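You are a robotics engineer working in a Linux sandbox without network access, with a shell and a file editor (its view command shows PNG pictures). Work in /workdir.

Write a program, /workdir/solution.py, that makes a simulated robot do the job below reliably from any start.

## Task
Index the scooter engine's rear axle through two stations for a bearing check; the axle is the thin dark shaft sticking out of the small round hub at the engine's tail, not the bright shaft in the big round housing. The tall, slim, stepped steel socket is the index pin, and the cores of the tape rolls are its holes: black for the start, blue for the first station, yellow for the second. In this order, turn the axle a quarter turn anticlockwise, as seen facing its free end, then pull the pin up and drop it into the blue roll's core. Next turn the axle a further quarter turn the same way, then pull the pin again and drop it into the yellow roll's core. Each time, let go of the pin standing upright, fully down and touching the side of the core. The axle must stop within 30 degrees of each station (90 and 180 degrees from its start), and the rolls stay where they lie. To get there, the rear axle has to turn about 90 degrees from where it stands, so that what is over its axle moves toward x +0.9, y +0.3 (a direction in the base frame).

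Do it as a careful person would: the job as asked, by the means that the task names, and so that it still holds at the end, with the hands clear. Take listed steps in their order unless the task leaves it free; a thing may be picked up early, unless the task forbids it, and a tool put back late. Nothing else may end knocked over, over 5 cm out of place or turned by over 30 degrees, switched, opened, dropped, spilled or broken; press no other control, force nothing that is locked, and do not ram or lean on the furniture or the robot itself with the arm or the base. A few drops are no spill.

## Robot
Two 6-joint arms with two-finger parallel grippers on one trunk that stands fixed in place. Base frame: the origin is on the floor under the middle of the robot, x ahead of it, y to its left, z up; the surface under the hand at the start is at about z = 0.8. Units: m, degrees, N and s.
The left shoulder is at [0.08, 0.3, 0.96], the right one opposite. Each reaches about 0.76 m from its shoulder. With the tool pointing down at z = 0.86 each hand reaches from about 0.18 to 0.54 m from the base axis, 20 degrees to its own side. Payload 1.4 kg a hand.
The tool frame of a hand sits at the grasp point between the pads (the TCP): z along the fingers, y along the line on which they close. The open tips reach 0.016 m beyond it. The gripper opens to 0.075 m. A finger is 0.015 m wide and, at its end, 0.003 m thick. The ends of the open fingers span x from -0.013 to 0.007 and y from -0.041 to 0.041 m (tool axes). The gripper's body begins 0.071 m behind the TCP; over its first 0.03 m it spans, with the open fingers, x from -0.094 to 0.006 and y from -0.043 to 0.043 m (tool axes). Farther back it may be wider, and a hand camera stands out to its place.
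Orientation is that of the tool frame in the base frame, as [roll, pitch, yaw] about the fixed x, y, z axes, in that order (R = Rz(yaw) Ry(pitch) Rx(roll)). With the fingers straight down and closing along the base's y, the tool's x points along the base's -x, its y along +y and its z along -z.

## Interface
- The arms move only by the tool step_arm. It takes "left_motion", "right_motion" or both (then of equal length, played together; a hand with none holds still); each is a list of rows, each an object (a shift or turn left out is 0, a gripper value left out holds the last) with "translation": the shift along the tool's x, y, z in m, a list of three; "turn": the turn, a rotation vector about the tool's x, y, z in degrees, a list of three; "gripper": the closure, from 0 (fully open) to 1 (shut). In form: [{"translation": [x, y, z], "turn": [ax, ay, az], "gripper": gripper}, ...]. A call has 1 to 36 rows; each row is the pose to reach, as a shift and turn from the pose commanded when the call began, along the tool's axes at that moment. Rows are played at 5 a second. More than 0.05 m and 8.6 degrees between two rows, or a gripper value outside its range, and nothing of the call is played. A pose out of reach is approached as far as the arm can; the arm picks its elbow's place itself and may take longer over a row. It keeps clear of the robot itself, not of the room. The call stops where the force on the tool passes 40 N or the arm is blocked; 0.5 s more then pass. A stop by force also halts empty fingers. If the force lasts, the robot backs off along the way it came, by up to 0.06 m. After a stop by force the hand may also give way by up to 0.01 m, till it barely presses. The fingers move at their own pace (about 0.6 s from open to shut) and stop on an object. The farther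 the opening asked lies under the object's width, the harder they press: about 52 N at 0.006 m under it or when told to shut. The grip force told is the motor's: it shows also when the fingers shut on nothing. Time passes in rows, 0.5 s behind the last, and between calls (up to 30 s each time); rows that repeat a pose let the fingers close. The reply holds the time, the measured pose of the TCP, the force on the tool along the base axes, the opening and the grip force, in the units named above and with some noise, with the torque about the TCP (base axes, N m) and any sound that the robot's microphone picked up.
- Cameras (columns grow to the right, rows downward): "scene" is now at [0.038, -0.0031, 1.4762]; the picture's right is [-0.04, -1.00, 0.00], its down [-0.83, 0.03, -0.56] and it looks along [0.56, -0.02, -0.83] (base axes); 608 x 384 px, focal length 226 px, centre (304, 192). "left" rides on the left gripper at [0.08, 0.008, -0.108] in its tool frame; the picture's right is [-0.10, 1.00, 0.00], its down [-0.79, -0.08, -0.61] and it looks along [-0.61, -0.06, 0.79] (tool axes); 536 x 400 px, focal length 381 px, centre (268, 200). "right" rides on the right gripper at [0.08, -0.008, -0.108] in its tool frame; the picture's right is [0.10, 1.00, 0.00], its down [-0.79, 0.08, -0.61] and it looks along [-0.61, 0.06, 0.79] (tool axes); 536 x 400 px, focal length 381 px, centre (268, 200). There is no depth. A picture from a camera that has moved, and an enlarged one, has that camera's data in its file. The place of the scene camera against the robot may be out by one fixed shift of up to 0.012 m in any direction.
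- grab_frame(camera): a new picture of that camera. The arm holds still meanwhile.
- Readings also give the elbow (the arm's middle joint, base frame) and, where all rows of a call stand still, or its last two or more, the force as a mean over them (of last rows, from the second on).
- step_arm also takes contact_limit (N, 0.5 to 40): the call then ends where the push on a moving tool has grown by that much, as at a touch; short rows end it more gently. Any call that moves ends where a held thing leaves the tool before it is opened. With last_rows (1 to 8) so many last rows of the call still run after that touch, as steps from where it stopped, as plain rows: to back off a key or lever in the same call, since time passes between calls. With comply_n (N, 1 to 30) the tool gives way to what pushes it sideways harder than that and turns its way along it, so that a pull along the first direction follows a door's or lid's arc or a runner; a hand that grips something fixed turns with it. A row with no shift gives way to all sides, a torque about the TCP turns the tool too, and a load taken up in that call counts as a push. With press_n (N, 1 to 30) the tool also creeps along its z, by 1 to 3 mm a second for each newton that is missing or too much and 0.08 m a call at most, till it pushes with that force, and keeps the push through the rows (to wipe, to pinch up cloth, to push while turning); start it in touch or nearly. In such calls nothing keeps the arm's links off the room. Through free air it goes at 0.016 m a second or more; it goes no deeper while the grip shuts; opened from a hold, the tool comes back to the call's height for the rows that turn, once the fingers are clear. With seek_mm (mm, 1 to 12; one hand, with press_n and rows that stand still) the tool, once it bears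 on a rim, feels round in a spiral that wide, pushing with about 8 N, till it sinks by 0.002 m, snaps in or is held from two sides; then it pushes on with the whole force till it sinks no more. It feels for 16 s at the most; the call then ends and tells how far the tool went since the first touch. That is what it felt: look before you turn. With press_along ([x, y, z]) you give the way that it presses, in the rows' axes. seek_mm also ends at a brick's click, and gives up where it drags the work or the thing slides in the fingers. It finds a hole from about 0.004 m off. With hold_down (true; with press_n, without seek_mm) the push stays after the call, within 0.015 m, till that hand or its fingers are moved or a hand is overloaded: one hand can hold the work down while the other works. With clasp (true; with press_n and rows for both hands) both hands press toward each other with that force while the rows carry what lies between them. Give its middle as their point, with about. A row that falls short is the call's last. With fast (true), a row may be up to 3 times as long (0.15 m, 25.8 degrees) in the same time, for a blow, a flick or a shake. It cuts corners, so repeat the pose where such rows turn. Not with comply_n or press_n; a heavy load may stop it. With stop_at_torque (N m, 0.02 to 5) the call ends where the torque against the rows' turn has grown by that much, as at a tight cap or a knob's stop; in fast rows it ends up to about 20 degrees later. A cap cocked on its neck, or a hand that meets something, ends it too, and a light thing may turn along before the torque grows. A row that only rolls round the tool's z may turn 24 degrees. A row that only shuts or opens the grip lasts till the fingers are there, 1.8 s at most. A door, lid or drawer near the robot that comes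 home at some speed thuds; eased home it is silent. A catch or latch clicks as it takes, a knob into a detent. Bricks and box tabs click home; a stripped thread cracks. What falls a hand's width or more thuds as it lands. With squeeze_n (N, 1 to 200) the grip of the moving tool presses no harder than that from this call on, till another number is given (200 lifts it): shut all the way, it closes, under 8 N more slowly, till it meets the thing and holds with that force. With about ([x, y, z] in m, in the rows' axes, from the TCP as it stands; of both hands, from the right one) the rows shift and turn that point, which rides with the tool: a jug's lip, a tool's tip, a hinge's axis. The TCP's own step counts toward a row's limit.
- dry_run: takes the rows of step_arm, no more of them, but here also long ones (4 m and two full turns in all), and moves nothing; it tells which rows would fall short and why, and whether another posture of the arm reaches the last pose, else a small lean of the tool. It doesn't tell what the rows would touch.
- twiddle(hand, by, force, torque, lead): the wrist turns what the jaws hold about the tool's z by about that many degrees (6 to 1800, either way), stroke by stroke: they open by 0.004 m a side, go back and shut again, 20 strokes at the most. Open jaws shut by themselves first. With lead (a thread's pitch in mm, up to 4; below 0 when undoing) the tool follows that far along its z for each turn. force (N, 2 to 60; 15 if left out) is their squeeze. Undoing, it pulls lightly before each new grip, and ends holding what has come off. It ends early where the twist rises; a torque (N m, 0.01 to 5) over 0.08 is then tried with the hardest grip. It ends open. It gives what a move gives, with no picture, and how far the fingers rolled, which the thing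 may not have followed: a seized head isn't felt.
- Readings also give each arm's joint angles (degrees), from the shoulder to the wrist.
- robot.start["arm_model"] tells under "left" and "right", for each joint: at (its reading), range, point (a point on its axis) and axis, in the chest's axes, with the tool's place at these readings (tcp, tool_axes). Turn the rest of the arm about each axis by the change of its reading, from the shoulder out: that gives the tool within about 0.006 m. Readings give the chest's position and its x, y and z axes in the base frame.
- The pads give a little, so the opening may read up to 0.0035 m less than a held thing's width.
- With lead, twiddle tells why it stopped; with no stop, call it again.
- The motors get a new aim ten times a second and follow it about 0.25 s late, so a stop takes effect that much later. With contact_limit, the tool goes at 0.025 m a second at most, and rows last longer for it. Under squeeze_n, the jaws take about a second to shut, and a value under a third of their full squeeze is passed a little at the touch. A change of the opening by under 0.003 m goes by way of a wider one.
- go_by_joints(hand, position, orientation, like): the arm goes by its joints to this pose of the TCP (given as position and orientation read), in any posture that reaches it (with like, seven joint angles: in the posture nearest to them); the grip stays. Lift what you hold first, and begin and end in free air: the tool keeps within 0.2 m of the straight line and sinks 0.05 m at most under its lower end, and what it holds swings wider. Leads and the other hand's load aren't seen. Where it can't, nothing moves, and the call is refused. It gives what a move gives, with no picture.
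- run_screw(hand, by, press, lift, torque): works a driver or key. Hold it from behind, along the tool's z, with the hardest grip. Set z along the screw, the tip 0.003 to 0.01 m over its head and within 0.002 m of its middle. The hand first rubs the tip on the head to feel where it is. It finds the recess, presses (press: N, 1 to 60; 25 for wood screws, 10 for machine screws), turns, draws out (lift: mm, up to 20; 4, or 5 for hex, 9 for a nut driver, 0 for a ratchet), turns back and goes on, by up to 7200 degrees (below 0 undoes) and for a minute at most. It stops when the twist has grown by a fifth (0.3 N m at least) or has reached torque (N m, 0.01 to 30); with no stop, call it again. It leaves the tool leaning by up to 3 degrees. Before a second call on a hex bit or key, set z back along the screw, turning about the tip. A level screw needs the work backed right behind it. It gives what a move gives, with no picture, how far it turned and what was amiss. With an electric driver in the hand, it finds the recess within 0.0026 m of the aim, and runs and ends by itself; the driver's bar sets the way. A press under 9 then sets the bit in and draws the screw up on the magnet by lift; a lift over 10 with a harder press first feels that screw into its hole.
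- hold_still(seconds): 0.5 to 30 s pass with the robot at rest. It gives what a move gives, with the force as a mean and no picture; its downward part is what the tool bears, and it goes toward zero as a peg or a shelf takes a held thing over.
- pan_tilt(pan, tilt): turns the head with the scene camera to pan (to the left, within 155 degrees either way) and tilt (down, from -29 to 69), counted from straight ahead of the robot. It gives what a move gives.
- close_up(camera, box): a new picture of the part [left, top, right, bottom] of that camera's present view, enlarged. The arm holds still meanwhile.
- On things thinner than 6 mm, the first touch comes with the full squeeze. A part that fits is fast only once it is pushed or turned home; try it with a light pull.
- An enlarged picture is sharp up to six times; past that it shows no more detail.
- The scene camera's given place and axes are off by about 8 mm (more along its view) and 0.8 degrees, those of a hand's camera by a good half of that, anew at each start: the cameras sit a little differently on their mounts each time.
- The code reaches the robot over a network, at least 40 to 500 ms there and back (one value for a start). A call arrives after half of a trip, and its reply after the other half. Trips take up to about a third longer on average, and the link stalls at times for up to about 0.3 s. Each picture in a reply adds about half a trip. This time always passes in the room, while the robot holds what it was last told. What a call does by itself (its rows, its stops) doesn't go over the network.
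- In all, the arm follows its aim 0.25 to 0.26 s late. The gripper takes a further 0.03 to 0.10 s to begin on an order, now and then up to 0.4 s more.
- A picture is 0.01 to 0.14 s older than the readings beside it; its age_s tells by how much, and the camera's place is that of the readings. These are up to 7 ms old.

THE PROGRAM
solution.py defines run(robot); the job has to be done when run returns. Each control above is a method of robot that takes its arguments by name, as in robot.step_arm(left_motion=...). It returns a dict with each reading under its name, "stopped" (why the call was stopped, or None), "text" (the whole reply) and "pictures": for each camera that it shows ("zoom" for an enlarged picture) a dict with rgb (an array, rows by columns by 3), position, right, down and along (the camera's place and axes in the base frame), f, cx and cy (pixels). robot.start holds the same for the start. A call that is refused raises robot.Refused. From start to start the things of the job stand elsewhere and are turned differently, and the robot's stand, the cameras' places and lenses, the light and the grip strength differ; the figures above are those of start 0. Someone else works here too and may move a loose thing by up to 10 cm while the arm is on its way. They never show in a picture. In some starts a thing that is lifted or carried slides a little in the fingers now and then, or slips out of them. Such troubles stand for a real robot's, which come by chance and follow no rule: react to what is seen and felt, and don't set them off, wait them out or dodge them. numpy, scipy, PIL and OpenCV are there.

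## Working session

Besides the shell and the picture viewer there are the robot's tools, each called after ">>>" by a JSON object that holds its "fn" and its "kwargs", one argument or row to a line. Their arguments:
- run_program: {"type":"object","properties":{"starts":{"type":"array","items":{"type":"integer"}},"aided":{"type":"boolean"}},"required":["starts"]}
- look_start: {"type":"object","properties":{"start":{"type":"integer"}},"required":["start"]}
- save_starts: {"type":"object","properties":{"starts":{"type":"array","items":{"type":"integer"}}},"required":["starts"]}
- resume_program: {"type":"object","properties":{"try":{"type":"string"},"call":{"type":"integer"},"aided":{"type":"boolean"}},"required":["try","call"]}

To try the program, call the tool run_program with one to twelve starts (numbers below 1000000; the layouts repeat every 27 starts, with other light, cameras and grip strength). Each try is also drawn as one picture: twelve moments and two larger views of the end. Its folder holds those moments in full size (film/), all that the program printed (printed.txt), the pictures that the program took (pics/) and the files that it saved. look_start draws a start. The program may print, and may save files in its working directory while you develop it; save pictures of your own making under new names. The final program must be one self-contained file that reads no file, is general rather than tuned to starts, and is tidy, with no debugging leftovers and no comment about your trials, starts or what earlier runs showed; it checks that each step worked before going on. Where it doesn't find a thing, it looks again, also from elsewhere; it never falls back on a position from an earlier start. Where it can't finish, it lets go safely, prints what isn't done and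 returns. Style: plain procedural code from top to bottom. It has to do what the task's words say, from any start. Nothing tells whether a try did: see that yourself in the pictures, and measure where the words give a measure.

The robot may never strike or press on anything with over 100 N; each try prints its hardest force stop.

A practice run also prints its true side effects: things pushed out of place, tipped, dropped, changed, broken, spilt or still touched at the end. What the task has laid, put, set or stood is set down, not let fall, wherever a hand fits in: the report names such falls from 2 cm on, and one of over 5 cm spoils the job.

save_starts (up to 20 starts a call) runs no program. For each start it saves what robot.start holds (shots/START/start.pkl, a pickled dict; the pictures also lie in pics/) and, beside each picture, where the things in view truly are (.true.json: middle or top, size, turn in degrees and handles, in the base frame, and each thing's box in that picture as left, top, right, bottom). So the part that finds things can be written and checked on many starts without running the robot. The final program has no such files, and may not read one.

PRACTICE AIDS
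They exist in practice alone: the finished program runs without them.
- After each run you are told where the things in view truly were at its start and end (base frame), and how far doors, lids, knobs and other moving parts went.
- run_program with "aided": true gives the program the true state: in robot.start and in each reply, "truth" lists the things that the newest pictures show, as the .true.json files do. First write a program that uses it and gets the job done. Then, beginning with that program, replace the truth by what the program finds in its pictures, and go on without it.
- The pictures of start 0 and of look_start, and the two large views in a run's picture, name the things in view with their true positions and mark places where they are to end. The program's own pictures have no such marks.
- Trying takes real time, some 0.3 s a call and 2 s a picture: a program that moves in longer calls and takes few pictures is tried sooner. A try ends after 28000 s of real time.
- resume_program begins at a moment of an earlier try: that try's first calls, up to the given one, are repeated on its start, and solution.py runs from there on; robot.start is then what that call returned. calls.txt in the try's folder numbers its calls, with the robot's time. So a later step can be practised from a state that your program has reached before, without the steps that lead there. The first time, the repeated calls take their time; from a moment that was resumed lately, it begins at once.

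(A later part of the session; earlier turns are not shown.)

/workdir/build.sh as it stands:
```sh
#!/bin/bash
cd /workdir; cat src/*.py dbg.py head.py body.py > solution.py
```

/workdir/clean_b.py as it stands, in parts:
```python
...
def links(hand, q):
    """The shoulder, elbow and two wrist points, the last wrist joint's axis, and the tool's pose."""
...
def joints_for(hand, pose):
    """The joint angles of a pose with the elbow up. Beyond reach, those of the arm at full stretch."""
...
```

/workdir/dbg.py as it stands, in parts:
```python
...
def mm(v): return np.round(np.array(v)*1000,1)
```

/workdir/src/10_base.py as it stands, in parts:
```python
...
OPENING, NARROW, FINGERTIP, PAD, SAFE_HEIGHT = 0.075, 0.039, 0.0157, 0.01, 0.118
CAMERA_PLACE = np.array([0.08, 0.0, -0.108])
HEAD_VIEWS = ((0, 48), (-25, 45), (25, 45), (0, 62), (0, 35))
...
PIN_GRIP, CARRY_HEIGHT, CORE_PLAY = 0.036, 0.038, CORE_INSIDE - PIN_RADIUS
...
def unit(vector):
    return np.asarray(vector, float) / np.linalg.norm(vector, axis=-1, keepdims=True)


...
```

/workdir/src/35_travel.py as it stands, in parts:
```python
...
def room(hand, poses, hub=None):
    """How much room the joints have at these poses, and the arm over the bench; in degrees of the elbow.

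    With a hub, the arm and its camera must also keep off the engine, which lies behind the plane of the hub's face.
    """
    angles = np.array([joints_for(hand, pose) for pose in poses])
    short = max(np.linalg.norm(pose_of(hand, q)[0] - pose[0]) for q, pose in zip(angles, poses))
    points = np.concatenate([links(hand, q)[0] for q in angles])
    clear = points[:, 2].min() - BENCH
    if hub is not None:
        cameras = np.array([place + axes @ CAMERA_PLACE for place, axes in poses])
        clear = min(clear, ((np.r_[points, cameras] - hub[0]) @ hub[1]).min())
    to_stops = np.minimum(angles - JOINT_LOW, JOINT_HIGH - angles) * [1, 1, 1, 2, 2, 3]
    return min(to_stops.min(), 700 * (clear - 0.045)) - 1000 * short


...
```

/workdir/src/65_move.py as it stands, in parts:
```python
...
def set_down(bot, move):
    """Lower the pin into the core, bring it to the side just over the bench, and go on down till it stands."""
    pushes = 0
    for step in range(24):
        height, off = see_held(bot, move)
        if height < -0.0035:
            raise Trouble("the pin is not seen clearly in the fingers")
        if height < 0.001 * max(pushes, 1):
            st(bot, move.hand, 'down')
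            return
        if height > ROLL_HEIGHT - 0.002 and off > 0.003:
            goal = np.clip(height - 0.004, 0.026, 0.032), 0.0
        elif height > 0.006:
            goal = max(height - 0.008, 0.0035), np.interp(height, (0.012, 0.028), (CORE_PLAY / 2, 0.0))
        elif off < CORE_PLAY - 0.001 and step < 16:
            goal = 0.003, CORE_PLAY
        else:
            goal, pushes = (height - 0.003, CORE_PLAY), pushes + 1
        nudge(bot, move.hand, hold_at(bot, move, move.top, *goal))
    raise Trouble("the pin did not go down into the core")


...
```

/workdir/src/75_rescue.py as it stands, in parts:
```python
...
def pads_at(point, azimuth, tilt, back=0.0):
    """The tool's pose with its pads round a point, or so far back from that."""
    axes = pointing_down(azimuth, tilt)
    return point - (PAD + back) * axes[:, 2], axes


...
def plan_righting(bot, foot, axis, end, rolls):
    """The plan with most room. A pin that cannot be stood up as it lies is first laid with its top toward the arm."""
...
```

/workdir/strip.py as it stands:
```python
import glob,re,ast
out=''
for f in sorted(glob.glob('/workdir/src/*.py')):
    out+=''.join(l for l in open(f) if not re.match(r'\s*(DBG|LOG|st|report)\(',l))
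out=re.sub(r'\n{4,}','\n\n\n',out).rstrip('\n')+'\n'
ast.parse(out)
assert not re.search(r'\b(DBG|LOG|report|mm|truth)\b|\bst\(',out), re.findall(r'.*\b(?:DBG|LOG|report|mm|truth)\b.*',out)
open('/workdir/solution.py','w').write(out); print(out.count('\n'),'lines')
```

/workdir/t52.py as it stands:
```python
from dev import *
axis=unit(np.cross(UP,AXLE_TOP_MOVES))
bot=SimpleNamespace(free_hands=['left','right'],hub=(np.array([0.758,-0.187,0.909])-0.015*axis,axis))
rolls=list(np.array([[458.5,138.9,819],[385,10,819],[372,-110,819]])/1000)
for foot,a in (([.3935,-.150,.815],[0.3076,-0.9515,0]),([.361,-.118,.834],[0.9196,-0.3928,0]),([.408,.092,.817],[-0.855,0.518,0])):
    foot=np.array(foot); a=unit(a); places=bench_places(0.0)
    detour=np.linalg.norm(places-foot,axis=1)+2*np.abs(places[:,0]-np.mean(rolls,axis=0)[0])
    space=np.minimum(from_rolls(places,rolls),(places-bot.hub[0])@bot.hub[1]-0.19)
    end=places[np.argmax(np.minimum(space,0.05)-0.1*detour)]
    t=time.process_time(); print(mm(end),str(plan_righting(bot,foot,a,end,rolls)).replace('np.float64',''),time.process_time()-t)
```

```bash
cd /workdir && python3 - <<'E'
def sub(p,a,b):
    s=open(p).read(); assert s.count(a)==1,(p,a); open(p,'w').write(s.replace(a,b))
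sub('src/65_move.py','''    pushes = 0
    for step in range(24):''','''    shifts = pushes = 0
    for _ in range(24):''')
sub('src/65_move.py','''        elif off < CORE_PLAY - 0.001 and step < 16:
            goal = 0.003, CORE_PLAY
        else:
            goal, pushes = (height - 0.003, CORE_PLAY), pushes + 1''','''        elif off < CORE_PLAY - 0.001 and shifts < 3:
            goal, shifts = (0.003, CORE_PLAY), shifts + 1
        else:
            goal, pushes = (height - 0.003, min(off + 0.001, CORE_PLAY)), pushes + 1''')
sub('src/35_travel.py','''    With a hub, the arm and its camera must also keep off the engine, which lies behind the plane of the hub's face.
''','''    With a hub, the arm and its camera must also keep off the trunk, and off the engine behind the plane of the hub's face.
''')
sub('src/35_travel.py','''        cameras = np.array([place + axes @ CAMERA_PLACE for place, axes in poses])
        clear = min(clear, ((np.r_[points, cameras] - hub[0]) @ hub[1]).min())
''','''        points = np.r_[points, [place + axes @ CAMERA_PLACE for place, axes in poses]]
        clear = min(clear, ((points - hub[0]) @ hub[1]).min(), np.linalg.norm(points[:, :2], axis=1).min() - TRUNK_RADIUS)
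''')
sub('src/10_base.py','CAMERA_PLACE = np.array([0.08, 0.0, -0.108])','CAMERA_PLACE, TRUNK_RADIUS = np.array([0.08, 0.0, -0.108]), 0.13')
E
./build.sh && cat >> t52.py <<'E'
bot.hub=(np.array([0.708,-0.237,0.909])-0.015*axis,axis); rolls=list(np.array([[397,96,819],[308,-125,819],[399,-154,819]])/1000)
foot=np.array([.3325,.02,.8126]); a=unit([-0.9568,0.2908,0])
p=pads_at(foot+0.066*a+[.01,.013,0],163,-32,0.035); print(mm(links('right',joints_for('right',p))[0]))
print(str(plan_righting(bot,foot,a,np.array([.365,.02,.8]),rolls)).replace('np.float64',''))
E
python3 t52.py
```

```text
[435. -55. 800.] namespace(hand='right', azimuth=(-72.08506753339016), tilt=12, lean=(90.0), height=(0.04), aside=array([0., 0., 0.]), end_azimuth=(129.217029149841), end_lean=(90.0), room=(39.856488314329646)) 0.9848078189999999
[435. -55. 800.] namespace(hand='right', azimuth=(-23.12937457332862), tilt=12, lean=(90.0), height=(0.04), aside=array([0., 0., 0.]), end_azimuth=(136.15930450834438), end_lean=(90.0), room=(36.546911826492455)) 1.1125403910000002
[395.  90. 800.] namespace(hand='left', azimuth=(-31.209490912776545), tilt=32, lean=(-90.0), height=0.066, aside=array([0., 0., 0.]), end_azimuth=(89.13319054886293), end_lean=0, room=(24.24518364728596)) 1.3209383849999998
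[[  63.8 -280.4  960.2]
 [  95.6 -116.1 1164.4]
 [ 137.5  100.6 1042.3]
 [ 136.6   95.8  968.5]]
namespace(hand='left', azimuth=(-16.905588051843935), tilt=0, lean=(-90.0), height=(0.04), aside=array([0., 0., 0.]), end_azimuth=(-115.77772299426361), end_lean=(-90.0), room=(34.65055704652297))
```

>>> {"fn": "run_program", "kwargs": {
  "starts": [22,17,25],
  "aided": true
}}

```text
start 22: the program ran to its end; ended at 435 s after 288 calls; force stops 0; side effects: none; picture: runs/040_start22/film.png
truly, at the start (base frame, m): rear axle middle [0.708, -0.237, 0.909], turned to 0.0 degrees (shut 0.0, open 360.0); deep socket middle [0.4, 0.1, 0.84], turned -90.0 degrees; insulating tape middle [0.308, -0.119, 0.809], turned -90.0 degrees; insulating tape middle [0.399, -0.148, 0.809], turned -7.0 degrees; grey hose middle [0.534, -0.158, 0.844]; centre stand middle [0.362, -0.406, 0.905], turned to -0.0 degrees (shut 85.0, open 0.0); gearbox cover middle [0.547, 0.389, 0.807], turned -86.0 degrees; insulating tape middle [0.4, 0.1, 0.809], turned -90.0 degrees; grease brush middle [0.58, 0.19, 0.808], turned 2.0 degrees; water pump pliers middle [0.581, -0.384, 0.809], turned -90.0 degrees; piston middle [0.62, 0.24, 0.823], turned -70.0 degrees; pliers handle middle [0.578, -0.368, 0.81], turned to -0.0 degrees (shut -3.0, open 28.0); battery pack latch middle [0.545, 0.5, 0.831], turned to -0.0 degrees (shut 0.0, open 14.0); carburettor float bowl middle [0.65, 0.32, 0.813], turned -78.0 degrees; battery pack middle [0.6, 0.5, 0.822], turned -90.0 degrees; scooter engine middle [0.581, -0.426, 1.034], turned -161.0 degrees
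truly, at the end (base frame, m): rear axle middle [0.708, -0.237, 0.909], turned to 0.0 degrees (shut 0.0, open 360.0); deep socket middle [0.4, -0.144, 0.84], turned 172.0 degrees; insulating tape middle [0.306, -0.119, 0.809], turned -92.0 degrees; insulating tape middle [0.402, -0.149, 0.809], turned -6.0 degrees; centre stand middle [0.362, -0.406, 0.905], turned to -0.0 degrees (shut 85.0, open 0.0); engine spark plug middle [0.354, -0.446, 1.173], turned to 0.0 degrees (shut 0.0, open 360.0); crankshaft middle [0.464, -0.328, 1.063], turned to 0.0 degrees (shut 0.0, open 360.0); lighter middle [0.279, -0.587, 0.834], turned -165.0 degrees; crankcase bolt middle [0.452, -0.357, 1.145], turned -161.0 degrees; long string of old sealant middle [0.454, -0.403, 0.802]; crankcase bolt middle [0.485, -0.382, 1.182], turned -161.0 degrees; short string of old sealant middle [0.461, -0.398, 0.802]; scooter engine middle [0.581, -0.426, 1.034], turned -161.0 degrees; insulating tape middle [0.398, 0.101, 0.809], turned -90.0 degrees; ratchet middle [0.388, -0.672, 0.811], turned 129.0 degrees; water pump pliers middle [0.581, -0.384, 0.809], turned -90.0 degrees
truly, parts that move: rear axle turns from 0 (shut) to 360 (open) degrees: 0 at the start, 0 to 0 on the way, 0 at the end; centre stand turns from 85 (shut) to 0 (open) degrees: -0 at the start, -0 to -0 on the way, -0 at the end; pliers handle turns from -3 (shut) to 28 (open) degrees: -0 at the start, -0 to -0 on the way, -0 at the end; battery pack latch turns from 0 (shut) to 14 (open) degrees: -0 at the start, -0 to -0 on the way, -0 at the end; engine spark plug turns from 0 (shut) to 360 (open) degrees: 0 at the start, 0 to 0 on the way, 0 at the end; clear box lid turns from 0 (shut) to 170 (open) degrees: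 69 at the start, 69 to 69 on the way, 69 at the end; crankshaft turns from 0 (shut) to 360 (open) degrees: 0 at the start, 0 to 0 on the way, 0 at the end
Trouble: the pin has slipped out of the fingers
Trouble: the pin has slipped out of the fingers
Done.

start 17: the program ran to its end; ended at 384 s after 255 calls; force stops 0; side effects: deep socket was dropped, not set down; picture: runs/040_start17/film.png
truly, at the start (base frame, m): rear axle middle [0.758, -0.187, 0.909], turned to 0.0 degrees (shut 0.0, open 360.0); deep socket middle [0.45, 0.15, 0.84], turned -90.0 degrees; insulating tape middle [0.327, 0.044, 0.809], turned -149.0 degrees; insulating tape middle [0.362, -0.061, 0.809], turned 10.0 degrees; centre stand middle [0.412, -0.356, 0.905], turned to -0.0 degrees (shut 85.0, open 0.0); insulating tape middle [0.45, 0.15, 0.809], turned -90.0 degrees; long string of old sealant middle [0.504, -0.353, 0.802]; short string of old sealant middle [0.511, -0.348, 0.802]; grey hose middle [0.584, -0.108, 0.844]; grease brush middle [0.63, 0.24, 0.808], turned 2.0 degrees; water pump pliers middle [0.631, -0.334, 0.809], turned -90.0 degrees; gearbox cover middle [0.597, 0.439, 0.807], turned -86.0 degrees; pliers handle middle [0.628, -0.318, 0.81], turned to -0.0 degrees (shut -3.0, open 28.0); piston middle [0.67, 0.29, 0.823], turned -70.0 degrees; crankcase bolt middle [0.502, -0.307, 1.145], turned -161.0 degrees; scooter engine middle [0.631, -0.376, 1.034], turned -161.0 degrees
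truly, at the end (base frame, m): rear axle middle [0.758, -0.187, 0.909], turned to 0.0 degrees (shut 0.0, open 360.0); deep socket middle [0.104, 0.123, 0.058], turned -131.0 degrees; insulating tape middle [0.325, 0.041, 0.809], turned -138.0 degrees; insulating tape middle [0.362, -0.061, 0.809], turned 10.0 degrees; centre stand middle [0.412, -0.356, 0.905], turned to -0.0 degrees (shut 85.0, open 0.0); lighter flint wheel middle [0.326, -0.537, 0.865], turned to -0.0 degrees (shut 0.0, open 360.0); lighter gas key middle [0.321, -0.539, 0.859], slid to -0.0 (shut 0.0, open 0.003); engine spark plug middle [0.404, -0.396, 1.173], turned to 0.0 degrees (shut 0.0, open 360.0); crankcase bolt middle [0.456, -0.333, 1.082], turned -161.0 degrees; lighter middle [0.329, -0.537, 0.834], turned -165.0 degrees; crankshaft middle [0.514, -0.278, 1.063], turned to 0.0 degrees (shut 0.0, open 360.0); crankcase bolt middle [0.502, -0.307, 1.145], turned -161.0 degrees; long string of old sealant middle [0.504, -0.353, 0.802]; crankcase bolt middle [0.535, -0.332, 1.182], turned -161.0 degrees; short string of old sealant middle [0.511, -0.348, 0.802]; insulating tape middle [0.447, 0.15, 0.809], turned -91.0 degrees
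truly, parts that move: rear axle turns from 0 (shut) to 360 (open) degrees: 0 at the start, 0 to 0 on the way, 0 at the end; centre stand turns from 85 (shut) to 0 (open) degrees: -0 at the start, -0 to -0 on the way, -0 at the end; pliers handle turns from -3 (shut) to 28 (open) degrees: -0 at the start, -0 to -0 on the way, -0 at the end; engine spark plug turns from 0 (shut) to 360 (open) degrees: 0 at the start, 0 to 0 on the way, 0 at the end; crankshaft turns from 0 (shut) to 360 (open) degrees: 0 at the start, 0 to 0 on the way, 0 at the end; clear box lid turns from 0 (shut) to 170 (open) degrees: 69 at the start, 69 to 69 on the way, 69 at the end; lighter flint wheel turns from 0 (shut) to 360 (open) degrees: -0 at the start, -0 to -0 on the way, -0 at the end; lighter gas key slides from 0 (shut) to 3 (open) mm: -0 at the start, -0 to -0 on the way, -0 at the end
Trouble: the pin has slipped out of the fingers
Trouble: the pin was not found
Trouble: the pin was not found
Trouble: the pin was not found
Trouble: the pin was not found
Not done: moving the pin to the blue roll, turning the axle to the second station, moving the pin to the yellow roll

start 25: the program ran to its end; ended at 470 s after 356 calls; force stops 0; side effects: insulating tape was pushed out of place; picture: runs/040_start25/film.png
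truly, at the start (base frame, m): rear axle middle [0.758, -0.187, 0.909], turned to 0.0 degrees (shut 0.0, open 360.0); deep socket middle [0.45, 0.15, 0.84], turned -90.0 degrees; insulating tape middle [0.358, 0.145, 0.809], turned 63.0 degrees; insulating tape middle [0.345, -0.085, 0.809], turned -74.0 degrees; centre stand middle [0.412, -0.356, 0.905], turned to -0.0 degrees (shut 85.0, open 0.0); insulating tape middle [0.45, 0.15, 0.809], turned -90.0 degrees; long string of old sealant middle [0.504, -0.353, 0.802]; short string of old sealant middle [0.511, -0.348, 0.802]; grey hose middle [0.584, -0.108, 0.844]; water pump pliers middle [0.631, -0.334, 0.809], turned -90.0 degrees; grease brush middle [0.63, 0.24, 0.808], turned 2.0 degrees; gearbox cover middle [0.597, 0.439, 0.807], turned -86.0 degrees; pliers handle middle [0.628, -0.318, 0.81], turned to -0.0 degrees (shut -3.0, open 28.0); piston middle [0.67, 0.29, 0.823], turned -70.0 degrees; crankcase bolt middle [0.555, -0.291, 1.102], turned -161.0 degrees; crankcase bolt middle [0.502, -0.307, 1.145], turned -161.0 degrees
truly, at the end (base frame, m): rear axle middle [0.758, -0.187, 0.909], turned to 0.0 degrees (shut 0.0, open 360.0); deep socket middle [0.34, -0.099, 0.84], turned -24.0 degrees; insulating tape middle [0.356, 0.146, 0.809], turned 63.0 degrees; insulating tape middle [0.336, -0.102, 0.809], turned -105.0 degrees; centre stand middle [0.412, -0.356, 0.905], turned to -0.0 degrees (shut 85.0, open 0.0); lighter flint wheel middle [0.326, -0.537, 0.865], turned to -0.0 degrees (shut 0.0, open 360.0); lighter gas key middle [0.321, -0.539, 0.859], slid to -0.0 (shut 0.0, open 0.003); engine spark plug middle [0.404, -0.396, 1.173], turned to 0.0 degrees (shut 0.0, open 360.0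); crankcase bolt middle [0.456, -0.333, 1.082], turned -161.0 degrees; lighter middle [0.329, -0.537, 0.834], turned -165.0 degrees; crankshaft middle [0.514, -0.278, 1.063], turned to 0.0 degrees (shut 0.0, open 360.0); crankcase bolt middle [0.502, -0.307, 1.145], turned -161.0 degrees; long string of old sealant middle [0.504, -0.353, 0.802]; short string of old sealant middle [0.511, -0.348, 0.802]; insulating tape middle [0.445, 0.152, 0.809], turned -89.0 degrees; crankcase bolt middle [0.555, -0.291, 1.102], turned -161.0 degrees
truly, parts that move: rear axle turns from 0 (shut) to 360 (open) degrees: 0 at the start, 0 to 0 on the way, 0 at the end; centre stand turns from 85 (shut) to 0 (open) degrees: -0 at the start, -0 to -0 on the way, -0 at the end; pliers handle turns from -3 (shut) to 28 (open) degrees: -0 at the start, -0 to -0 on the way, -0 at the end; engine spark plug turns from 0 (shut) to 360 (open) degrees: 0 at the start, 0 to 0 on the way, 0 at the end; clear box lid turns from 0 (shut) to 170 (open) degrees: 69 at the start, 69 to 69 on the way, 69 at the end; crankshaft turns from 0 (shut) to 360 (open) degrees: 0 at the start, 0 to 0 on the way, 0 at the end; lighter flint wheel turns from 0 (shut) to 360 (open) degrees: -0 at the start, -0 to -0 on the way, -0 at the end; lighter gas key slides from 0 (shut) to 3 (open) mm: -0 at the start, -0 to -0 on the way, -0 at the end
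Trouble: the pin has slid too far in the fingers
Trouble: the yellow roll is not where it was
Trouble: the fingers did not get hold of the pin
Done.
```

```bash
cd /workdir && awk '/^DROP/{n++} n>=2' runs/040_start25/log.txt | sed 's/np.float64//g' | grep -v "spot\|^       \[" | cut -c1-230 | head -60
```

```text
DROP 0 0.027 4 t 127.8 None ANG 0.0 off [-6.3  3.3 -3.7] [-0.5 -1.   0. ] F [-0.7, 0.4, 1.3] gap 0.0202 56.0 [0.357, 0.074, 0.842] 16 [[0.356, 0.146], [0.345, -0.085], [0.445, 0.152]]
carried  t 127.8 None ANG 0.0 off [-6.3  3.3 -3.7] [-0.5 -1.   0. ] F [-0.7, 0.4, 1.3] gap 0.0202 56.0 [0.357, 0.074, 0.842] 16 [[0.356, 0.146], [0.345, -0.085], [0.445, 0.152]]
    pin held 0.213 -10.2 [362.6  54.  840.4] [-4.6  3.2]
carried  t 130.3 None ANG 0.0 off [ 1.9  2.8 -1.8] [-0.1 -0.2 -0.2] F [-3.7, 4.6, -1.2] gap 0.0202 55.7 [0.334, 0.059, 0.842] 19 [[0.356, 0.146], [0.345, -0.085], [0.445, 0.152]]
    pin held 0.223 -2.7 [338.2  37.5 836.8] [-1.5  1.6]
carried  t 131.9 None ANG 0.0 off [ 2.7  0.3 -0.4] [-0.   0.2 -0. ] F [-4.4, 4.8, -2.6] gap 0.0202 56.2 [0.336, 0.026, 0.845] 18 [[0.356, 0.146], [0.345, -0.085], [0.445, 0.152]]
    pin held 0.205 1.2 [338.7   2.7 842.1] [-2.1  2.1]
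carried  t 133.4 None ANG 0.0 off [3.5 0.9 0.2] [ 0.   0.2 -0.3] F [-2.6, 3.9, -2.0] gap 0.0202 56.2 [0.338, 0.003, 0.845] 18 [[0.356, 0.146], [0.345, -0.085], [0.445, 0.152]]
    pin held 0.24 4.5 [340.8 -19.2 846.5] [-2.4  2.5]
carried  t 134.9 None ANG 0.0 off [ 2.1  1.  -0.7] [ 0.2  0.2 -0.3] F [-3.4, 5.4, -1.6] gap 0.0202 56.3 [0.336, -0.025, 0.842] 18 [[0.356, 0.146], [0.345, -0.085], [0.445, 0.152]]
    pin held 0.253 -0.9 [337.2 -48.  843.4] [-2.3  2.5]
carried  t 136.3 None ANG 0.0 off [ 1.7  1.4 -1.3] [-0.2 -0.  -0.3] F [-3.4, 6.3, -1.7] gap 0.0202 55.8 [0.334, -0.05, 0.842] 18 [[0.356, 0.146], [0.345, -0.085], [0.445, 0.152]]
    pin held 0.224 -3.9 [333.6 -74.2 840. ] [-2.8  2.4]
    roll yellow 0.402 0.485 [ 342.7 -104.6  824.4] [-3.2  2.3] tape [-0.06 -0.12 -0.53] yellow
    roll yellow 0.133 0.213 [ 330.  -110.4  828.4] [1.  0.8] tape [-0.04 -0.04  0.03] black
    roll yellow 0.13 0.25 [ 329.2 -108.3  831.1] [2.3 0. ] tape [-0.06 -0.09  0.01] black
TROUBLE the yellow roll is not where it was
lower 893.6 898.2 [-0.3, 1.9, 1.8]
lower 890.1 898.1 [1.2, -0.4, 3.5]
lower 886.6 897.8 [1.8, -2.8, 5.4]
lower 883.1 897.1 [2.1, -4.1, 6.0]
open     t 150.3 None ANG 0.0 off [-0.5  0.6 -0.4] [-0.1 -0.1 -0. ] F [0.3, -0.8, 0.7] gap 0.075 0.0 [0.345, -0.083, 0.842] 22 [[0.356, 0.146], [0.354, -0.116], [0.445, 0.152]]
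    found [341.6 -77.  804.4] [ 0.1126 -0.343   0.9326] [[ 446.4  138.   819. ]
 [ 359.2  134.1  819. ]
 [ 353.8 -124.1  819. ]]
found    t 157.1 None ANG 0.0 off [-1.3  0.5  0.6] [-0.  -0.2  0.4] F [2.1, -0.7, 1.9] gap 0.075 0.0 [0.345, -0.083, 0.842] 22 [[0.356, 0.146], [0.354, -0.116], [0.445, 0.152]]
    move right 20 53.806 50.739
    calib right None [-1.2  0.9  7.3] 0.987
hover    t 182.1 None ANG 0.0 off [-3.  -0.7 -2.8] [ 0.  -0.5  0.1] F [2.5, 2.4, 1.3] gap 0.075 0.1 [0.345, -0.083, 0.842] 22 [[0.356, 0.146], [0.354, -0.116], [0.445, 0.152]]
    loose 0.28 [347.7 -77.9 839.6] [ 0.1627 -0.3466  0.9238] [ 1.6 12.8 -0.4]
    loose 0.271 [345.4 -77.5 841.1] [ 0.1464 -0.3484  0.9258] [-2.3  0.4  1.5]
    loose 0.302 [345.1 -76.3 841.4] [ 0.1545 -0.3222  0.934 ] [-1.1  0.4  1.2]
    loose 0.297 [344.4 -76.5 841.6] [ 0.1513 -0.33    0.9318] [-1.  -0.6  0.4]
    loose 0.307 [344.5 -76.2 841.5] [ 0.1456 -0.3222  0.9354] [-0.3 -0.3  0.2]
    loose 0.307 [344.  -76.5 841.4] [ 0.1495 -0.3214  0.9351] [-0.6 -0.5  0.1]
    loose 0.308 [344.1 -76.8 841.9] [ 0.1529 -0.3269  0.9326] [-0.2 -0.6  0.7]
closed   t 211.3 None ANG 0.0 off [-3.9 -0.  -2.1] [ 0.  -0.8 -0.2] F [1.0, -0.6, 2.4] gap 0.0 43.2 [0.36, -0.001, 0.812] 90 [[0.356, 0.146], [0.338, -0.102], [0.445, 0.152]]
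TROUBLE the fingers did not get hold of the pin
    found [321.4 -16.5 813.9] [0.9917 0.1287 0.    ] [[ 446.4  138.   819. ]
 [ 359.2  134.1  819. ]
 [ 338.9 -109.5  819. ]]
found    t 218.7 None ANG 0.0 off [-0.1  0.5  1.2] [0.1 0.  0.3] F [0.3, -0.1, 0.5] gap 0.075 0.0 [0.36, -0.001, 0.812] 90 [[0.356, 0.146], [0.338, -0.102], [0.445, 0.152]]
    plan namespace(hand='right', azimuth=(7.394712832657248), tilt=12, lean=(90.0), height=(0.04), aside=array([-0.,  0.,  0.]), end_azimuth=(-57.682144322427476), end_lean=(90.0), room=(44.89185261069089)) [380. -15. 800.]
    loose 0.23 [360.5   2.4 812.6] [ 0.9868  0.1621 -0.    ] [-0.6 13.8 -1.3]
near     t 250.5 None ANG 0.0 off [-0.4 -2.2 -3.3] [-0.3 -0.3  0.5] F [0.8, 0.7, 0.1] gap 0.0393 0.0 [0.36, -0.001, 0.812] 90 [[0.356, 0.146], [0.338, -0.102], [0.445, 0.152]]
    loose 0.239 [357.8   2.6 813.1] [ 0.9876  0.1567 -0.0115] [-2.7  0.2  0.5]
near     t 255.9 None ANG 0.0 off [-0.4  0.9  2.8] [ 0.4  0.1 -0.5] F [2.8, 2.5, -0.6] gap 0.0393 0.0 [0.36, -0.001, 0.812] 90 [[0.356, 0.146], [0.338, -0.102], [0.445, 0.152]]
closed   t 258.6 None ANG 0.0 off [ 0.7 -0.2  3.6] [ 0.6  0.3 -0.3] F [3.6, 3.2, -1.0] gap 0.0233 56.1 [0.36, 0.001, 0.812] 90 [[0.356, 0.146], [0.338, -0.102], [0.445, 0.152]]
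righted  t 268.6 None ANG 0.0 off [ 0.5 -2.7 -0. ] [ 0.2 -0.1 -0.5] F [-4.5, -3.0, -1.9] gap 0.0233 55.5 [0.376, -0.003, 0.85] 89 [[0.356, 0.146], [0.338, -0.102], [0.445, 0.152]]
lower 853.4 856.5 [-0.8, -1.5, 0.1]
lower 849.9 854.0 [0.1, 0.8, 0.5]
lower 846.4 849.7 [0.3, 0.0, 0.0]
lower 842.9 846.9 [0.1, -0.5, 1.0]
lower 839.4 842.6 [-1.7, 0.2, -0.4]
lower 835.9 839.7 [0.0, 0.0, 1.8]
lower 832.4 836.5 [0.1, -0.2, 1.4]
lower 828.9 832.5 [-0.9, -0.9, -0.5]
lower 825.4 828.5 [0.3, -0.5, -0.4]
lower 821.9 825.2 [-1.0, -0.4, 1.6]
lower 818.4 821.6 [-0.4, 0.6, -0.1]
```

```bash
cd /workdir && python3 strip.py && wc -l solution.py && python3 -m pyflakes solution.py; awk 'length>120' solution.py | wc -l; grep -n -i -E "dbg|LOG\(|truth|open\(|pickle|trial|start [0-9]" solution.py | head -20
```

```text
1341 lines
1341 solution.py
35
162:        pic["log"] = np.log(cv2.GaussianBlur(pic["rgb"].astype(np.float32), (0, 0), 0.8) + 12)
python3.13: No module named pyflakes
```

```bash
cd /workdir && sed -n 1,460p solution.py
```

```text
"""Index a scooter engine's rear axle through two stations, moving the index pin from roll to roll.

The arms are soft and their readings are a few millimetres and degrees off, so the head camera only
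says roughly where things are. Each hand then fits a 3-D outline of the thing to its own camera's
picture and moves relative to that. Units: metres, degrees, seconds.
"""
from types import SimpleNamespace

import cv2
import numpy as np
from scipy import ndimage
from scipy.optimize import least_squares
from scipy.spatial.transform import Rotation

ATTEMPTS = 5
CHANCE = np.random.default_rng(0)
UP = np.array([0.0, 0.0, 1.0])
BENCH = 0.8
GREY, WARM, TINT = (1 / 3, 1 / 3, 1 / 3), (1.3, 0, -0.6), (1.6, 0, -1.6)

# The robot.
SIDE = {"left": 1, "right": -1}
UPPER_ARM, FOREARM, ELBOW_OFFSET, WRIST, TOOL_LENGTH, TOOL_OFFSET = 0.264, 0.245, 0.06, 0.074, 0.1663, 0.044
ELBOW_STRAIGHT = np.degrees(np.arctan2(ELBOW_OFFSET, FOREARM))
JOINT_LOW = np.array([-145, -85, ELBOW_STRAIGHT + 6, -86, 5, -115])
JOINT_HIGH = np.array([145, 115, 172, 86, 175, 115])
DEAD_BAND = np.array([0.2, 0.55, 0.4, 0.4, 0.2, 0.2])
FOLDED, TUCKED, PARKED = (-8, 95, 80, 90, 0), (-30, 118, 80, 90, 0), -30
OPENING, NARROW, FINGERTIP, PAD, SAFE_HEIGHT = 0.075, 0.039, 0.0157, 0.01, 0.118
CAMERA_PLACE, TRUNK_RADIUS = np.array([0.08, 0.0, -0.108]), 0.13
HEAD_VIEWS = ((0, 48), (-25, 45), (25, 45), (0, 62), (0, 35))
FINGER_OUTLINE = np.array([[-24.2, 0, -8.0], [-5.6, 0, 15.4], [5.2, 0, 15.7],
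                           [8.2, 1.1, 12.0], [8.2, 5.9, -14.2], [8.2, 16.4, -39.2]]) / 1000

# The engine's tail: rings on the hub's face as (radius, +1 if brighter outside), and the axle.
HUB_RINGS = ((0.0282, 1), (0.0318, -1), (0.0473, 1), (0.0505, -1))
HUB_RADIUS, HUB_DEPTH = 0.054, 0.025
AXLE_LENGTH, AXLE_RADIUS, AXLE_DIMPLE, AXLE_HEIGHT = 0.0315, 0.008, 0.0027, 0.109
AXLE_TOP_MOVES = np.array([0.9, 0.3, 0.0])
STROKE, AXLE_TOLERANCE = 30, 10
SPLINES, SPLINE_END, SPLINE_RADII = 18, 0.007, (0.0088, 0.0091, 0.0094)

# The tape rolls. For each: its log colour against the bench, and a mix of colours in which it is dark.
ROLL_RADIUS, ROLL_HEIGHT, CORE_OUTSIDE, CORE_INSIDE = 0.031, 0.019, 0.02055, 0.0172
TAPE_COLOUR = {"black": (-0.49, -0.35, -0.15), "blue": (-0.38, -0.05, 0.55), "yellow": (0.43, 0.46, -0.07)}
TAPE_MIX = {"black": (1.2, 0, -0.4), "blue": (1.2, 0, -0.4), "yellow": (0, -0.5, 1.2)}

# The pin, and the rings round it as (height, radius): its groove, its step and the edge of its top.
PIN_LENGTH, PIN_RADIUS, PIN_STEP, PIN_NECK, PIN_RIM, PIN_BORE = 0.08, 0.0121, 0.0526, 0.01065, 0.0101, 0.0085
PIN_RINGS = ((0.0152, PIN_RADIUS), (0.0166, PIN_RADIUS), (PIN_STEP, PIN_RADIUS), (0.0533, PIN_NECK), (PIN_LENGTH, 0.0103))
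PIN_GRIP, CARRY_HEIGHT, CORE_PLAY = 0.036, 0.038, CORE_INSIDE - PIN_RADIUS


class Trouble(Exception):
    """A step cannot be finished."""


class Blocked(Trouble):
    """An arm met something on a way that should have been free."""


# ---------------------------------------------------------------------------------- geometry

def unit(vector):
    return np.asarray(vector, float) / np.linalg.norm(vector, axis=-1, keepdims=True)


def turned(vector):
    """Rotation matrix of a rotation vector in degrees."""
    return Rotation.from_rotvec(vector, degrees=True).as_matrix()


def turn_between(first, second):
    """Rotation vector in degrees that takes the axes first to the axes second."""
    return Rotation.from_matrix(second @ first.T).as_rotvec(degrees=True)


def across(axis):
    """Two unit vectors that are square to the axis and to each other."""
    first = unit(np.cross(axis, UP if abs(axis[2]) < 0.8 else [1.0, 0, 0]))
    return first, np.cross(axis, first)


def leaned(axis, lean):
    """The axis, leaned sideways by two small angles in radians."""
    first, second = across(axis)
    return unit(axis + lean[0] * first + lean[1] * second)


def flat(vector, axis=UP):
    """The part of a vector that is square to the axis."""
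    return vector - (vector @ axis) * axis


# ---------------------------------------------------------------------------------- fitting outlines
# An outline is an array of edge samples. Each has its place, its direction, the way to its bright
# side, and the mix of colours in which that side is the bright one.

def project(pic, points):
    offset = points - pic["position"]
    depth = offset @ pic["along"]
    return np.stack([pic["cx"] + pic["f"] * (offset @ pic["right"]) / depth,
                     pic["cy"] + pic["f"] * (offset @ pic["down"]) / depth], -1)


def in_view(pic, points):
    at = project(pic, points)
    return ((at > 2) & (at < np.array(pic["rgb"].shape[1::-1]) - 2)).all(1)


def edges(points, directions, bright, mix):
    return np.stack(np.broadcast_arrays(points, directions, bright, mix), 1)


def ring(centre, axis, radius, sign, count, mix):
    first, second = across(axis)
    angle = np.arange(count)[:, None] * 2 * np.pi / count
    out = np.cos(angle) * first + np.sin(angle) * second
    return edges(centre + radius * out, np.cross(axis, out), sign * out, mix)


def arc(pic, centre, axis, radius, sign, middle, half, count, mix):
    """Part of a ring, reaching half degrees either way from its middle; 0 is the side toward the camera."""
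    near = unit(flat(pic["position"] - centre, axis))
    angle = np.radians(middle + np.linspace(-half, half, count))[:, None]
    out = np.cos(angle) * near + np.sin(angle) * np.cross(axis, near)
    return edges(centre + radius * out, np.cross(axis, out), sign * out, mix)


def segment(start, end, bright, count, mix):
    return edges(start + (np.arange(count)[:, None] + 0.5) / count * (end - start), unit(end - start), bright, mix)


def sides(pic, centre, axis, radius, low, high, count, mix):
    """The two straight edges of a dark cylinder as the camera sees them."""
    sight = flat(pic["position"] - centre, axis)
    share = radius / np.linalg.norm(sight)
    parts = []
    for side in (-1, 1):
        out = share * unit(sight) + side * np.sqrt(1 - share ** 2) * np.cross(axis, unit(sight))
        parts.append(segment(centre + radius * out + low * axis, centre + radius * out + high * axis, out, count, mix))
    return np.concatenate(parts)


def shifted(outline, shift):
    """An outline moved by a shift, or copies of it moved by each of several."""
    return outline + shift[..., None, None, :] * [[1], [0], [0], [0]]


def in_picture(pic, outline):
    """The pixels of an outline, and its normals toward the bright side."""
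    points, direction, bright, _ = np.moveaxis(outline, -2, 0)
    at = project(pic, points)
    along = project(pic, points + 1e-4 * direction) - at
    normal = along[..., ::-1] * [1, -1] / np.linalg.norm(along, axis=-1, keepdims=True)
    return at, normal * np.sign((normal * (project(pic, points + 1e-4 * bright) - at)).sum(-1, keepdims=True))


def channel(pic, mix):
    """A mix of the colours on a log scale, so that edges count alike in any light."""
    if "log" not in pic:
        pic["log"] = np.log(cv2.GaussianBlur(pic["rgb"].astype(np.float32), (0, 0), 0.8) + 12)
    return pic["log"] @ np.float32(mix)


def by_colour(outline):
    """Each mix of colours that an outline needs, with the samples that show in it."""
    return [(tuple(mix), (outline[:, 3] == mix).all(1)) for mix in np.unique(outline[:, 3], axis=0)]


def sample(image, at):
    return ndimage.map_coordinates(image, [at[..., 1] - 0.5, at[..., 0] - 0.5], order=1, mode="nearest")


def edge_directions(pic, mix, blur):
    """The gradient to the right and down, cut to about unit length at clear edges and to nothing at the border."""
    if (mix, blur) not in pic:
        down, right = np.gradient(cv2.GaussianBlur(channel(pic, mix), (0, 0), blur))
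        size = np.hypot(right, down) + 0.03
        pic[mix, blur] = [np.pad((each / size)[1:-1, 1:-1], 1) for each in (right, down)]
    return pic[mix, blur]


def sweep(pic, outline, shifts, blur=0.6):
    """How well an outline lies on the picture's edges at each of many shifts."""
    scores = np.zeros(len(shifts))
    for mix, part in by_colour(outline):
        at, normal = in_picture(pic, shifted(outline[part], shifts))
        right, down = edge_directions(pic, mix, blur)
        scores += (sample(right, at) * normal[..., 0] + sample(down, at) * normal[..., 1]).sum(1)
    return scores / len(outline)


def search(pic, outline, spread, depths=(0.0,), blur=1.2):
    """Slide an outline over the picture by up to spread pixels; return the best score and its shift."""
    size = 2 * spread + 1
    layers = [(*(np.pad(each, size) for each in edge_directions(pic, mix, blur)), part) for mix, part in by_colour(outline)]
    middle = outline[:, 0].mean(0)
    best_score, best_shift = -1.0, np.zeros(3)
    for depth in depths:
        shift = depth * unit(middle - pic["position"])
        at, normal = in_picture(pic, shifted(outline, shift))
        votes = np.zeros((size, size), np.float32)
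        for right, down, part in layers:
            for (u, v), (nu, nv) in zip(np.floor(at[part]).astype(int) + size - spread, normal[part]):
                if 0 <= u <= right.shape[1] - size and 0 <= v <= right.shape[0] - size:
                    votes += nu * right[v:v + size, u:u + size] + nv * down[v:v + size, u:u + size]
        v, u = np.unravel_index(votes.argmax(), votes.shape)
        if votes[v, u] / len(at) > best_score:
            pixel = (middle + shift - pic["position"]) @ pic["along"] / pic["f"]
            best_score = votes[v, u] / len(at)
            best_shift = shift + pixel * ((u - spread) * pic["right"] + (v - spread) * pic["down"])
    return best_score, best_shift


def snap(pic, outline, reach):
    """For each sample the steepest rising edge within reach pixels, its normal, and whether there is one."""
    at, normal = in_picture(pic, outline)
    steps = np.arange(-reach - 0.5, reach + 0.6, 0.25)
    profile = np.zeros((len(at), len(steps)))
    for mix, part in by_colour(outline):
        profile[part] = sample(channel(pic, mix), at[part, None] + steps[:, None] * normal[part, None])
    slope = profile[:, 4:] - profile[:, :-4]
    peak = slope.argmax(1)
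    inner = np.clip(peak, 2, slope.shape[1] - 3)
    low, top, high = (slope[np.arange(len(at)), inner + k] for k in (-2, 0, 2))
    fine = 0.25 * np.clip((high - low) / np.maximum(2 * top - low - high, 1e-6), -1, 1)
    found = in_view(pic, outline[:, 0]) & (peak == inner) & (top > 0.03)
    return at + (steps[2:-2][inner] + fine)[:, None] * normal, normal, found


def fit(pic, model, loose, reaches=(4, 2.5, 2)):
    """Fit the parameters of model(x), which start at 0 and may stray by about loose, to the edges.

    Returns them with the share of the outline that lies on an edge.
    """
    loose = np.array(loose, float)
    x = np.zeros(len(loose))
    for reach in reaches:
        edge, normal, found = snap(pic, model(x * loose), reach)

        def misfit(x):
            off = ((project(pic, model(x * loose)[:, 0]) - edge) * normal).sum(1)[found] / (0.25 * reach)
            return np.r_[np.sign(off) * np.sqrt(np.log1p(off ** 2)), 0.5 * x]

        result = least_squares(misfit, x, ftol=1e-4)
        x = result.x
    return x * loose, (np.abs(result.fun[:found.sum()]) < 1.3).sum() / len(found)


# ---------------------------------------------------------------------------------- the arms
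# A pose is (place, axes) of a tool. Joint angles are six numbers, from the shoulder to the wrist.

def shoulder(hand):
    return np.array([0.06, 0.3 * SIDE[hand], 0.9602])


def links(hand, q):
    """The shoulder, elbow and two wrist points, the last wrist joint's axis, and the tool's pose."""
    side = SIDE[hand]
    axes = turned([0, 0, -side * q[0]])
    points = [shoulder(hand) + 0.02 * axes[:, 0]]
    for angle, link in zip(q[1:4], ([0, 0, UPPER_ARM], [-ELBOW_OFFSET, 0, FOREARM], [0, 0, WRIST])):
        axes = axes @ turned([0, angle, 0])
        points.append(points[-1] + axes @ link)
    tool = axes @ turned([-side * (q[4] - 90), 0, 0]) @ turned([0, 0, -side * q[5]])
    return points, -axes[:, 0], (points[-1] + tool @ [TOOL_OFFSET, 0, TOOL_LENGTH], tool)


def pose_of(hand, q):
    return links(hand, q)[2]


def joints_for(hand, pose):
    """The joint angles of a pose with the elbow up. Beyond reach, those of the arm at full stretch."""
    place, axes = pose
    side = SIDE[hand]
    reach = place - axes @ [TOOL_OFFSET, 0, TOOL_LENGTH] - shoulder(hand)
    out = unit(flat(reach))
    hinge = np.cross(UP, out)
    last = unit(flat(axes[:, 2], hinge))
    wrist = reach - 0.02 * out - WRIST * last
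    forearm = np.hypot(FOREARM, ELBOW_OFFSET)
    stretch = (wrist @ wrist - UPPER_ARM ** 2 - forearm ** 2) / (2 * UPPER_ARM * forearm)
    bend = max(np.arccos(np.clip(stretch, -1, 1)), np.radians(JOINT_LOW[2] - ELBOW_STRAIGHT))
    lift = np.arctan2(wrist @ out, wrist[2]) - np.arctan2(forearm * np.sin(bend), UPPER_ARM + forearm * np.cos(bend))
    elbow = bend + np.radians(ELBOW_STRAIGHT)
    pitch = (np.arctan2(last @ out, last[2]) - lift - elbow + np.pi) % (2 * np.pi) - np.pi
    unrolled = np.cross(hinge, last)
    roll = np.arctan2(axes[:, 0] @ np.cross(axes[:, 2], unrolled), axes[:, 0] @ unrolled)
    return np.degrees([-side * np.arctan2(out[1], out[0]), lift, elbow, pitch,
                       np.pi / 2 + side * np.arcsin(axes[:, 2] @ hinge), -side * roll])


def measured(bot, hand):
    axes = Rotation.from_euler("xyz", bot.reading[hand + "_orientation"], degrees=True).as_matrix()
    return np.array(bot.reading[hand + "_position"], float), axes


def finger_gap(bot, hand):
    return bot.reading[hand + "_finger_gap"]


def play(bot, hand, poses, closures=None, **options):
    """Move through poses, one a row. Returns False if the arm was stopped or fell short."""
    for first in range(0, len(poses), 36):
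        place, axes = bot.aim[hand]
        rows = [{"translation": (axes.T @ (to - place)).tolist(), "turn": (axes.T @ turn_between(axes, to_axes)).tolist()}
                for to, to_axes in poses[first:first + 36]]
        for row, closure in zip(rows, [] if closures is None else closures[first:]):
            row["gripper"] = float(closure)
        bot.reading = bot.robot.step_arm(**{hand + "_motion": rows}, **options)
        for change in np.diff([joints_for(hand, pose) for pose in [bot.aim[hand]] + poses[first:first + 36]], axis=0):
            bot.slack[hand] = np.clip(bot.slack[hand] + change, -DEAD_BAND, DEAD_BAND)
        if bot.reading["stopped"] or "out of reach" in bot.reading["text"]:
            bot.aim[hand], bot.slack[hand] = measured(bot, hand), np.zeros(6)
            return False
        bot.aim[hand] = poses[first + len(rows) - 1]
    return True


def straight(start, end, step=0.02, turn=5.0):
    """Poses on the straight line from start to end."""
    shift, swing = end[0] - start[0], turn_between(start[1], end[1])
    count = int(max(np.linalg.norm(shift) / step, np.linalg.norm(swing) / turn)) + 1
    return [(start[0] + shift * share, turned(swing * share) @ start[1]) for share in np.arange(1, count + 1) / count]


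def set_fingers(bot, hand, *gaps, **options):
    """Bring the fingers to each of these openings in turn."""
    return play(bot, hand, [bot.aim[hand]] * len(gaps), [1 - gap / OPENING for gap in gaps], **options)


def nudge(bot, hand, target, step=0.01):
    """One move toward a target reading. Each joint that has to move is led across its friction."""
    now = joints_for(hand, measured(bot, hand))
    wanted = joints_for(hand, target) - now
    across_friction = 0.85 * (np.sign(wanted) * DEAD_BAND - bot.slack[hand]) * (np.abs(wanted) > 0.06)
    lead = np.clip(joints_for(hand, bot.aim[hand]) - now + across_friction, -4 * DEAD_BAND, 4 * DEAD_BAND)
    return play(bot, hand, straight(bot.aim[hand], pose_of(hand, np.clip(now + wanted + lead, JOINT_LOW, JOINT_HIGH)), step))


def settle(bot, hand, target, tolerance=0.001, tries=6, step=0.01):
    """Bring the reading to the target pose. Returns False if the arm was stopped."""
    for _ in range(tries):
        place, axes = measured(bot, hand)
        if np.linalg.norm(target[0] - place) < tolerance and np.linalg.norm(turn_between(axes, target[1])) < 700 * tolerance:
            break
        if not nudge(bot, hand, target, step):
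            return False
    return True


def slacken(bot, hand):
    """Aim at where the tool is, so that the arm stops pushing."""
    return play(bot, hand, straight(bot.aim[hand], measured(bot, hand)))


def pointing_down(azimuth, tilt):
    """Tool axes with the fingers down and tilted outward, for an arm that points to this azimuth."""
    return turned(azimuth * UP) @ turned([0, 180 - tilt, 0])


def azimuth_of(hand, point):
    out = point - shoulder(hand)
    return np.degrees(np.arctan2(out[1], out[0]))


def room(hand, poses, hub=None):
    """How much room the joints have at these poses, and the arm over the bench; in degrees of the elbow.

    With a hub, the arm and its camera must also keep off the trunk, and off the engine behind the plane of the hub's face.
    """
    angles = np.array([joints_for(hand, pose) for pose in poses])
    short = max(np.linalg.norm(pose_of(hand, q)[0] - pose[0]) for q, pose in zip(angles, poses))
    points = np.concatenate([links(hand, q)[0] for q in angles])
    clear = points[:, 2].min() - BENCH
    if hub is not None:
        points = np.r_[points, [place + axes @ CAMERA_PLACE for place, axes in poses]]
        clear = min(clear, ((points - hub[0]) @ hub[1]).min(), np.linalg.norm(points[:, :2], axis=1).min() - TRUNK_RADIUS)
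    to_stops = np.minimum(angles - JOINT_LOW, JOINT_HIGH - angles) * [1, 1, 1, 2, 2, 3]
    return min(to_stops.min(), 700 * (clear - 0.045)) - 1000 * short


def by_joints(hand, start, end):
    """Poses on the way that turns all joints evenly from start to end."""
    first, last = joints_for(hand, start), joints_for(hand, end)
    for count in range(2, 200):
        poses = [pose_of(hand, q) for q in np.linspace(first, last, count)]
        if all(len(straight(one, other, 0.035, 7)) == 1 for one, other in zip(poses, poses[1:])):
            break
    return poses[1:]


def drawn_in(hand, pose, posture):
    """The arm in this posture, in the upright plane that it has at the pose."""
    return pose_of(hand, np.r_[joints_for(hand, pose)[0], posture])


def travel(bot, hand, *poses):
    """Go through free air, past these poses."""
    way = [row for start, end in zip((bot.aim[hand],) + poses, poses) for row in by_joints(hand, start, end)]
    if not play(bot, hand, way):
        raise Blocked(f"the {hand} arm was stopped on its way")


def park(bot, hand):
    """Tuck an arm away, clear of the other arm and of the head camera's view."""
    now, parked = bot.aim[hand], pose_of(hand, np.r_[PARKED, TUCKED])
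    if np.linalg.norm(now[0] - parked[0]) > 0.02:
        travel(bot, hand, drawn_in(hand, now, FOLDED), drawn_in(hand, now, TUCKED), parked)


def reach_out(bot, hand, pose):
    travel(bot, hand, drawn_in(hand, pose, TUCKED), drawn_in(hand, pose, FOLDED), pose)


def withdraw(bot, hand):
    """Take a hand out of its work by the way noted for it, lift it over the pin's height, open it and park the arm."""
    while bot.way_back[hand]:
        play(bot, hand, straight(bot.aim[hand], bot.way_back[hand].pop(0)))
    place, axes = bot.aim[hand]
    rise = BENCH + SAFE_HEIGHT - place[2]
    if rise > 0:
        play(bot, hand, straight((place, axes), (place + rise * (UP - 0.35 * unit(flat(place - shoulder(hand)))), axes)))
    if finger_gap(bot, hand) < OPENING - 0.004:
        set_fingers(bot, hand, OPENING, OPENING)
    park(bot, hand)


# ---------------------------------------------------------------------------------- the hand cameras

def hand_picture(bot, hand, around=None, radius=0.0):
    """A picture of a hand camera, with its place corrected; enlarged to a ball of space if one is given."""
    if around is None:
        pic = dict(bot.robot.grab_frame(camera=hand)["pictures"][hand])
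    else:
        pic = enlarged(bot, hand, hand_view(bot, hand), around, radius)
    pic["position"] = pic["position"] - measured(bot, hand)[1] @ bot.camera_shift[hand]
    return pic


def hand_view(bot, hand):
    """Where a hand camera is now, without taking a picture."""
    first = bot.robot.start["pictures"][hand]
    (place, axes), (first_place, first_axes) = measured(bot, hand), bot.first_pose[hand]
    swing = axes @ first_axes.T
    return dict(first, position=place + swing @ (first["position"] - first_place) - axes @ bot.camera_shift[hand],
                **{name: swing @ first[name] for name in ("right", "down", "along")})


def enlarged(bot, camera, view, around, radius):
    """A close-up that just holds a ball of space, or several balls."""
    size, around = np.array(view["rgb"].shape[1::-1]), np.reshape(around, (-1, 3))
    margin = (np.multiply(radius, view["f"]) / ((around - view["position"]) @ view["along"]))[:, None]
    low, high = (project(view, around) - margin).min(0), (project(view, around) + margin).max(0)
    half = np.clip(((high - low) / size).max(), 1 / 6, 1) * size / 2
    middle = np.clip((low + high) / 2, half, size - half)
    box = np.r_[middle - half, middle + half].round().astype(int).tolist()
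    return dict(bot.robot.close_up(camera=camera, box=box)["pictures"]["zoom"])
```

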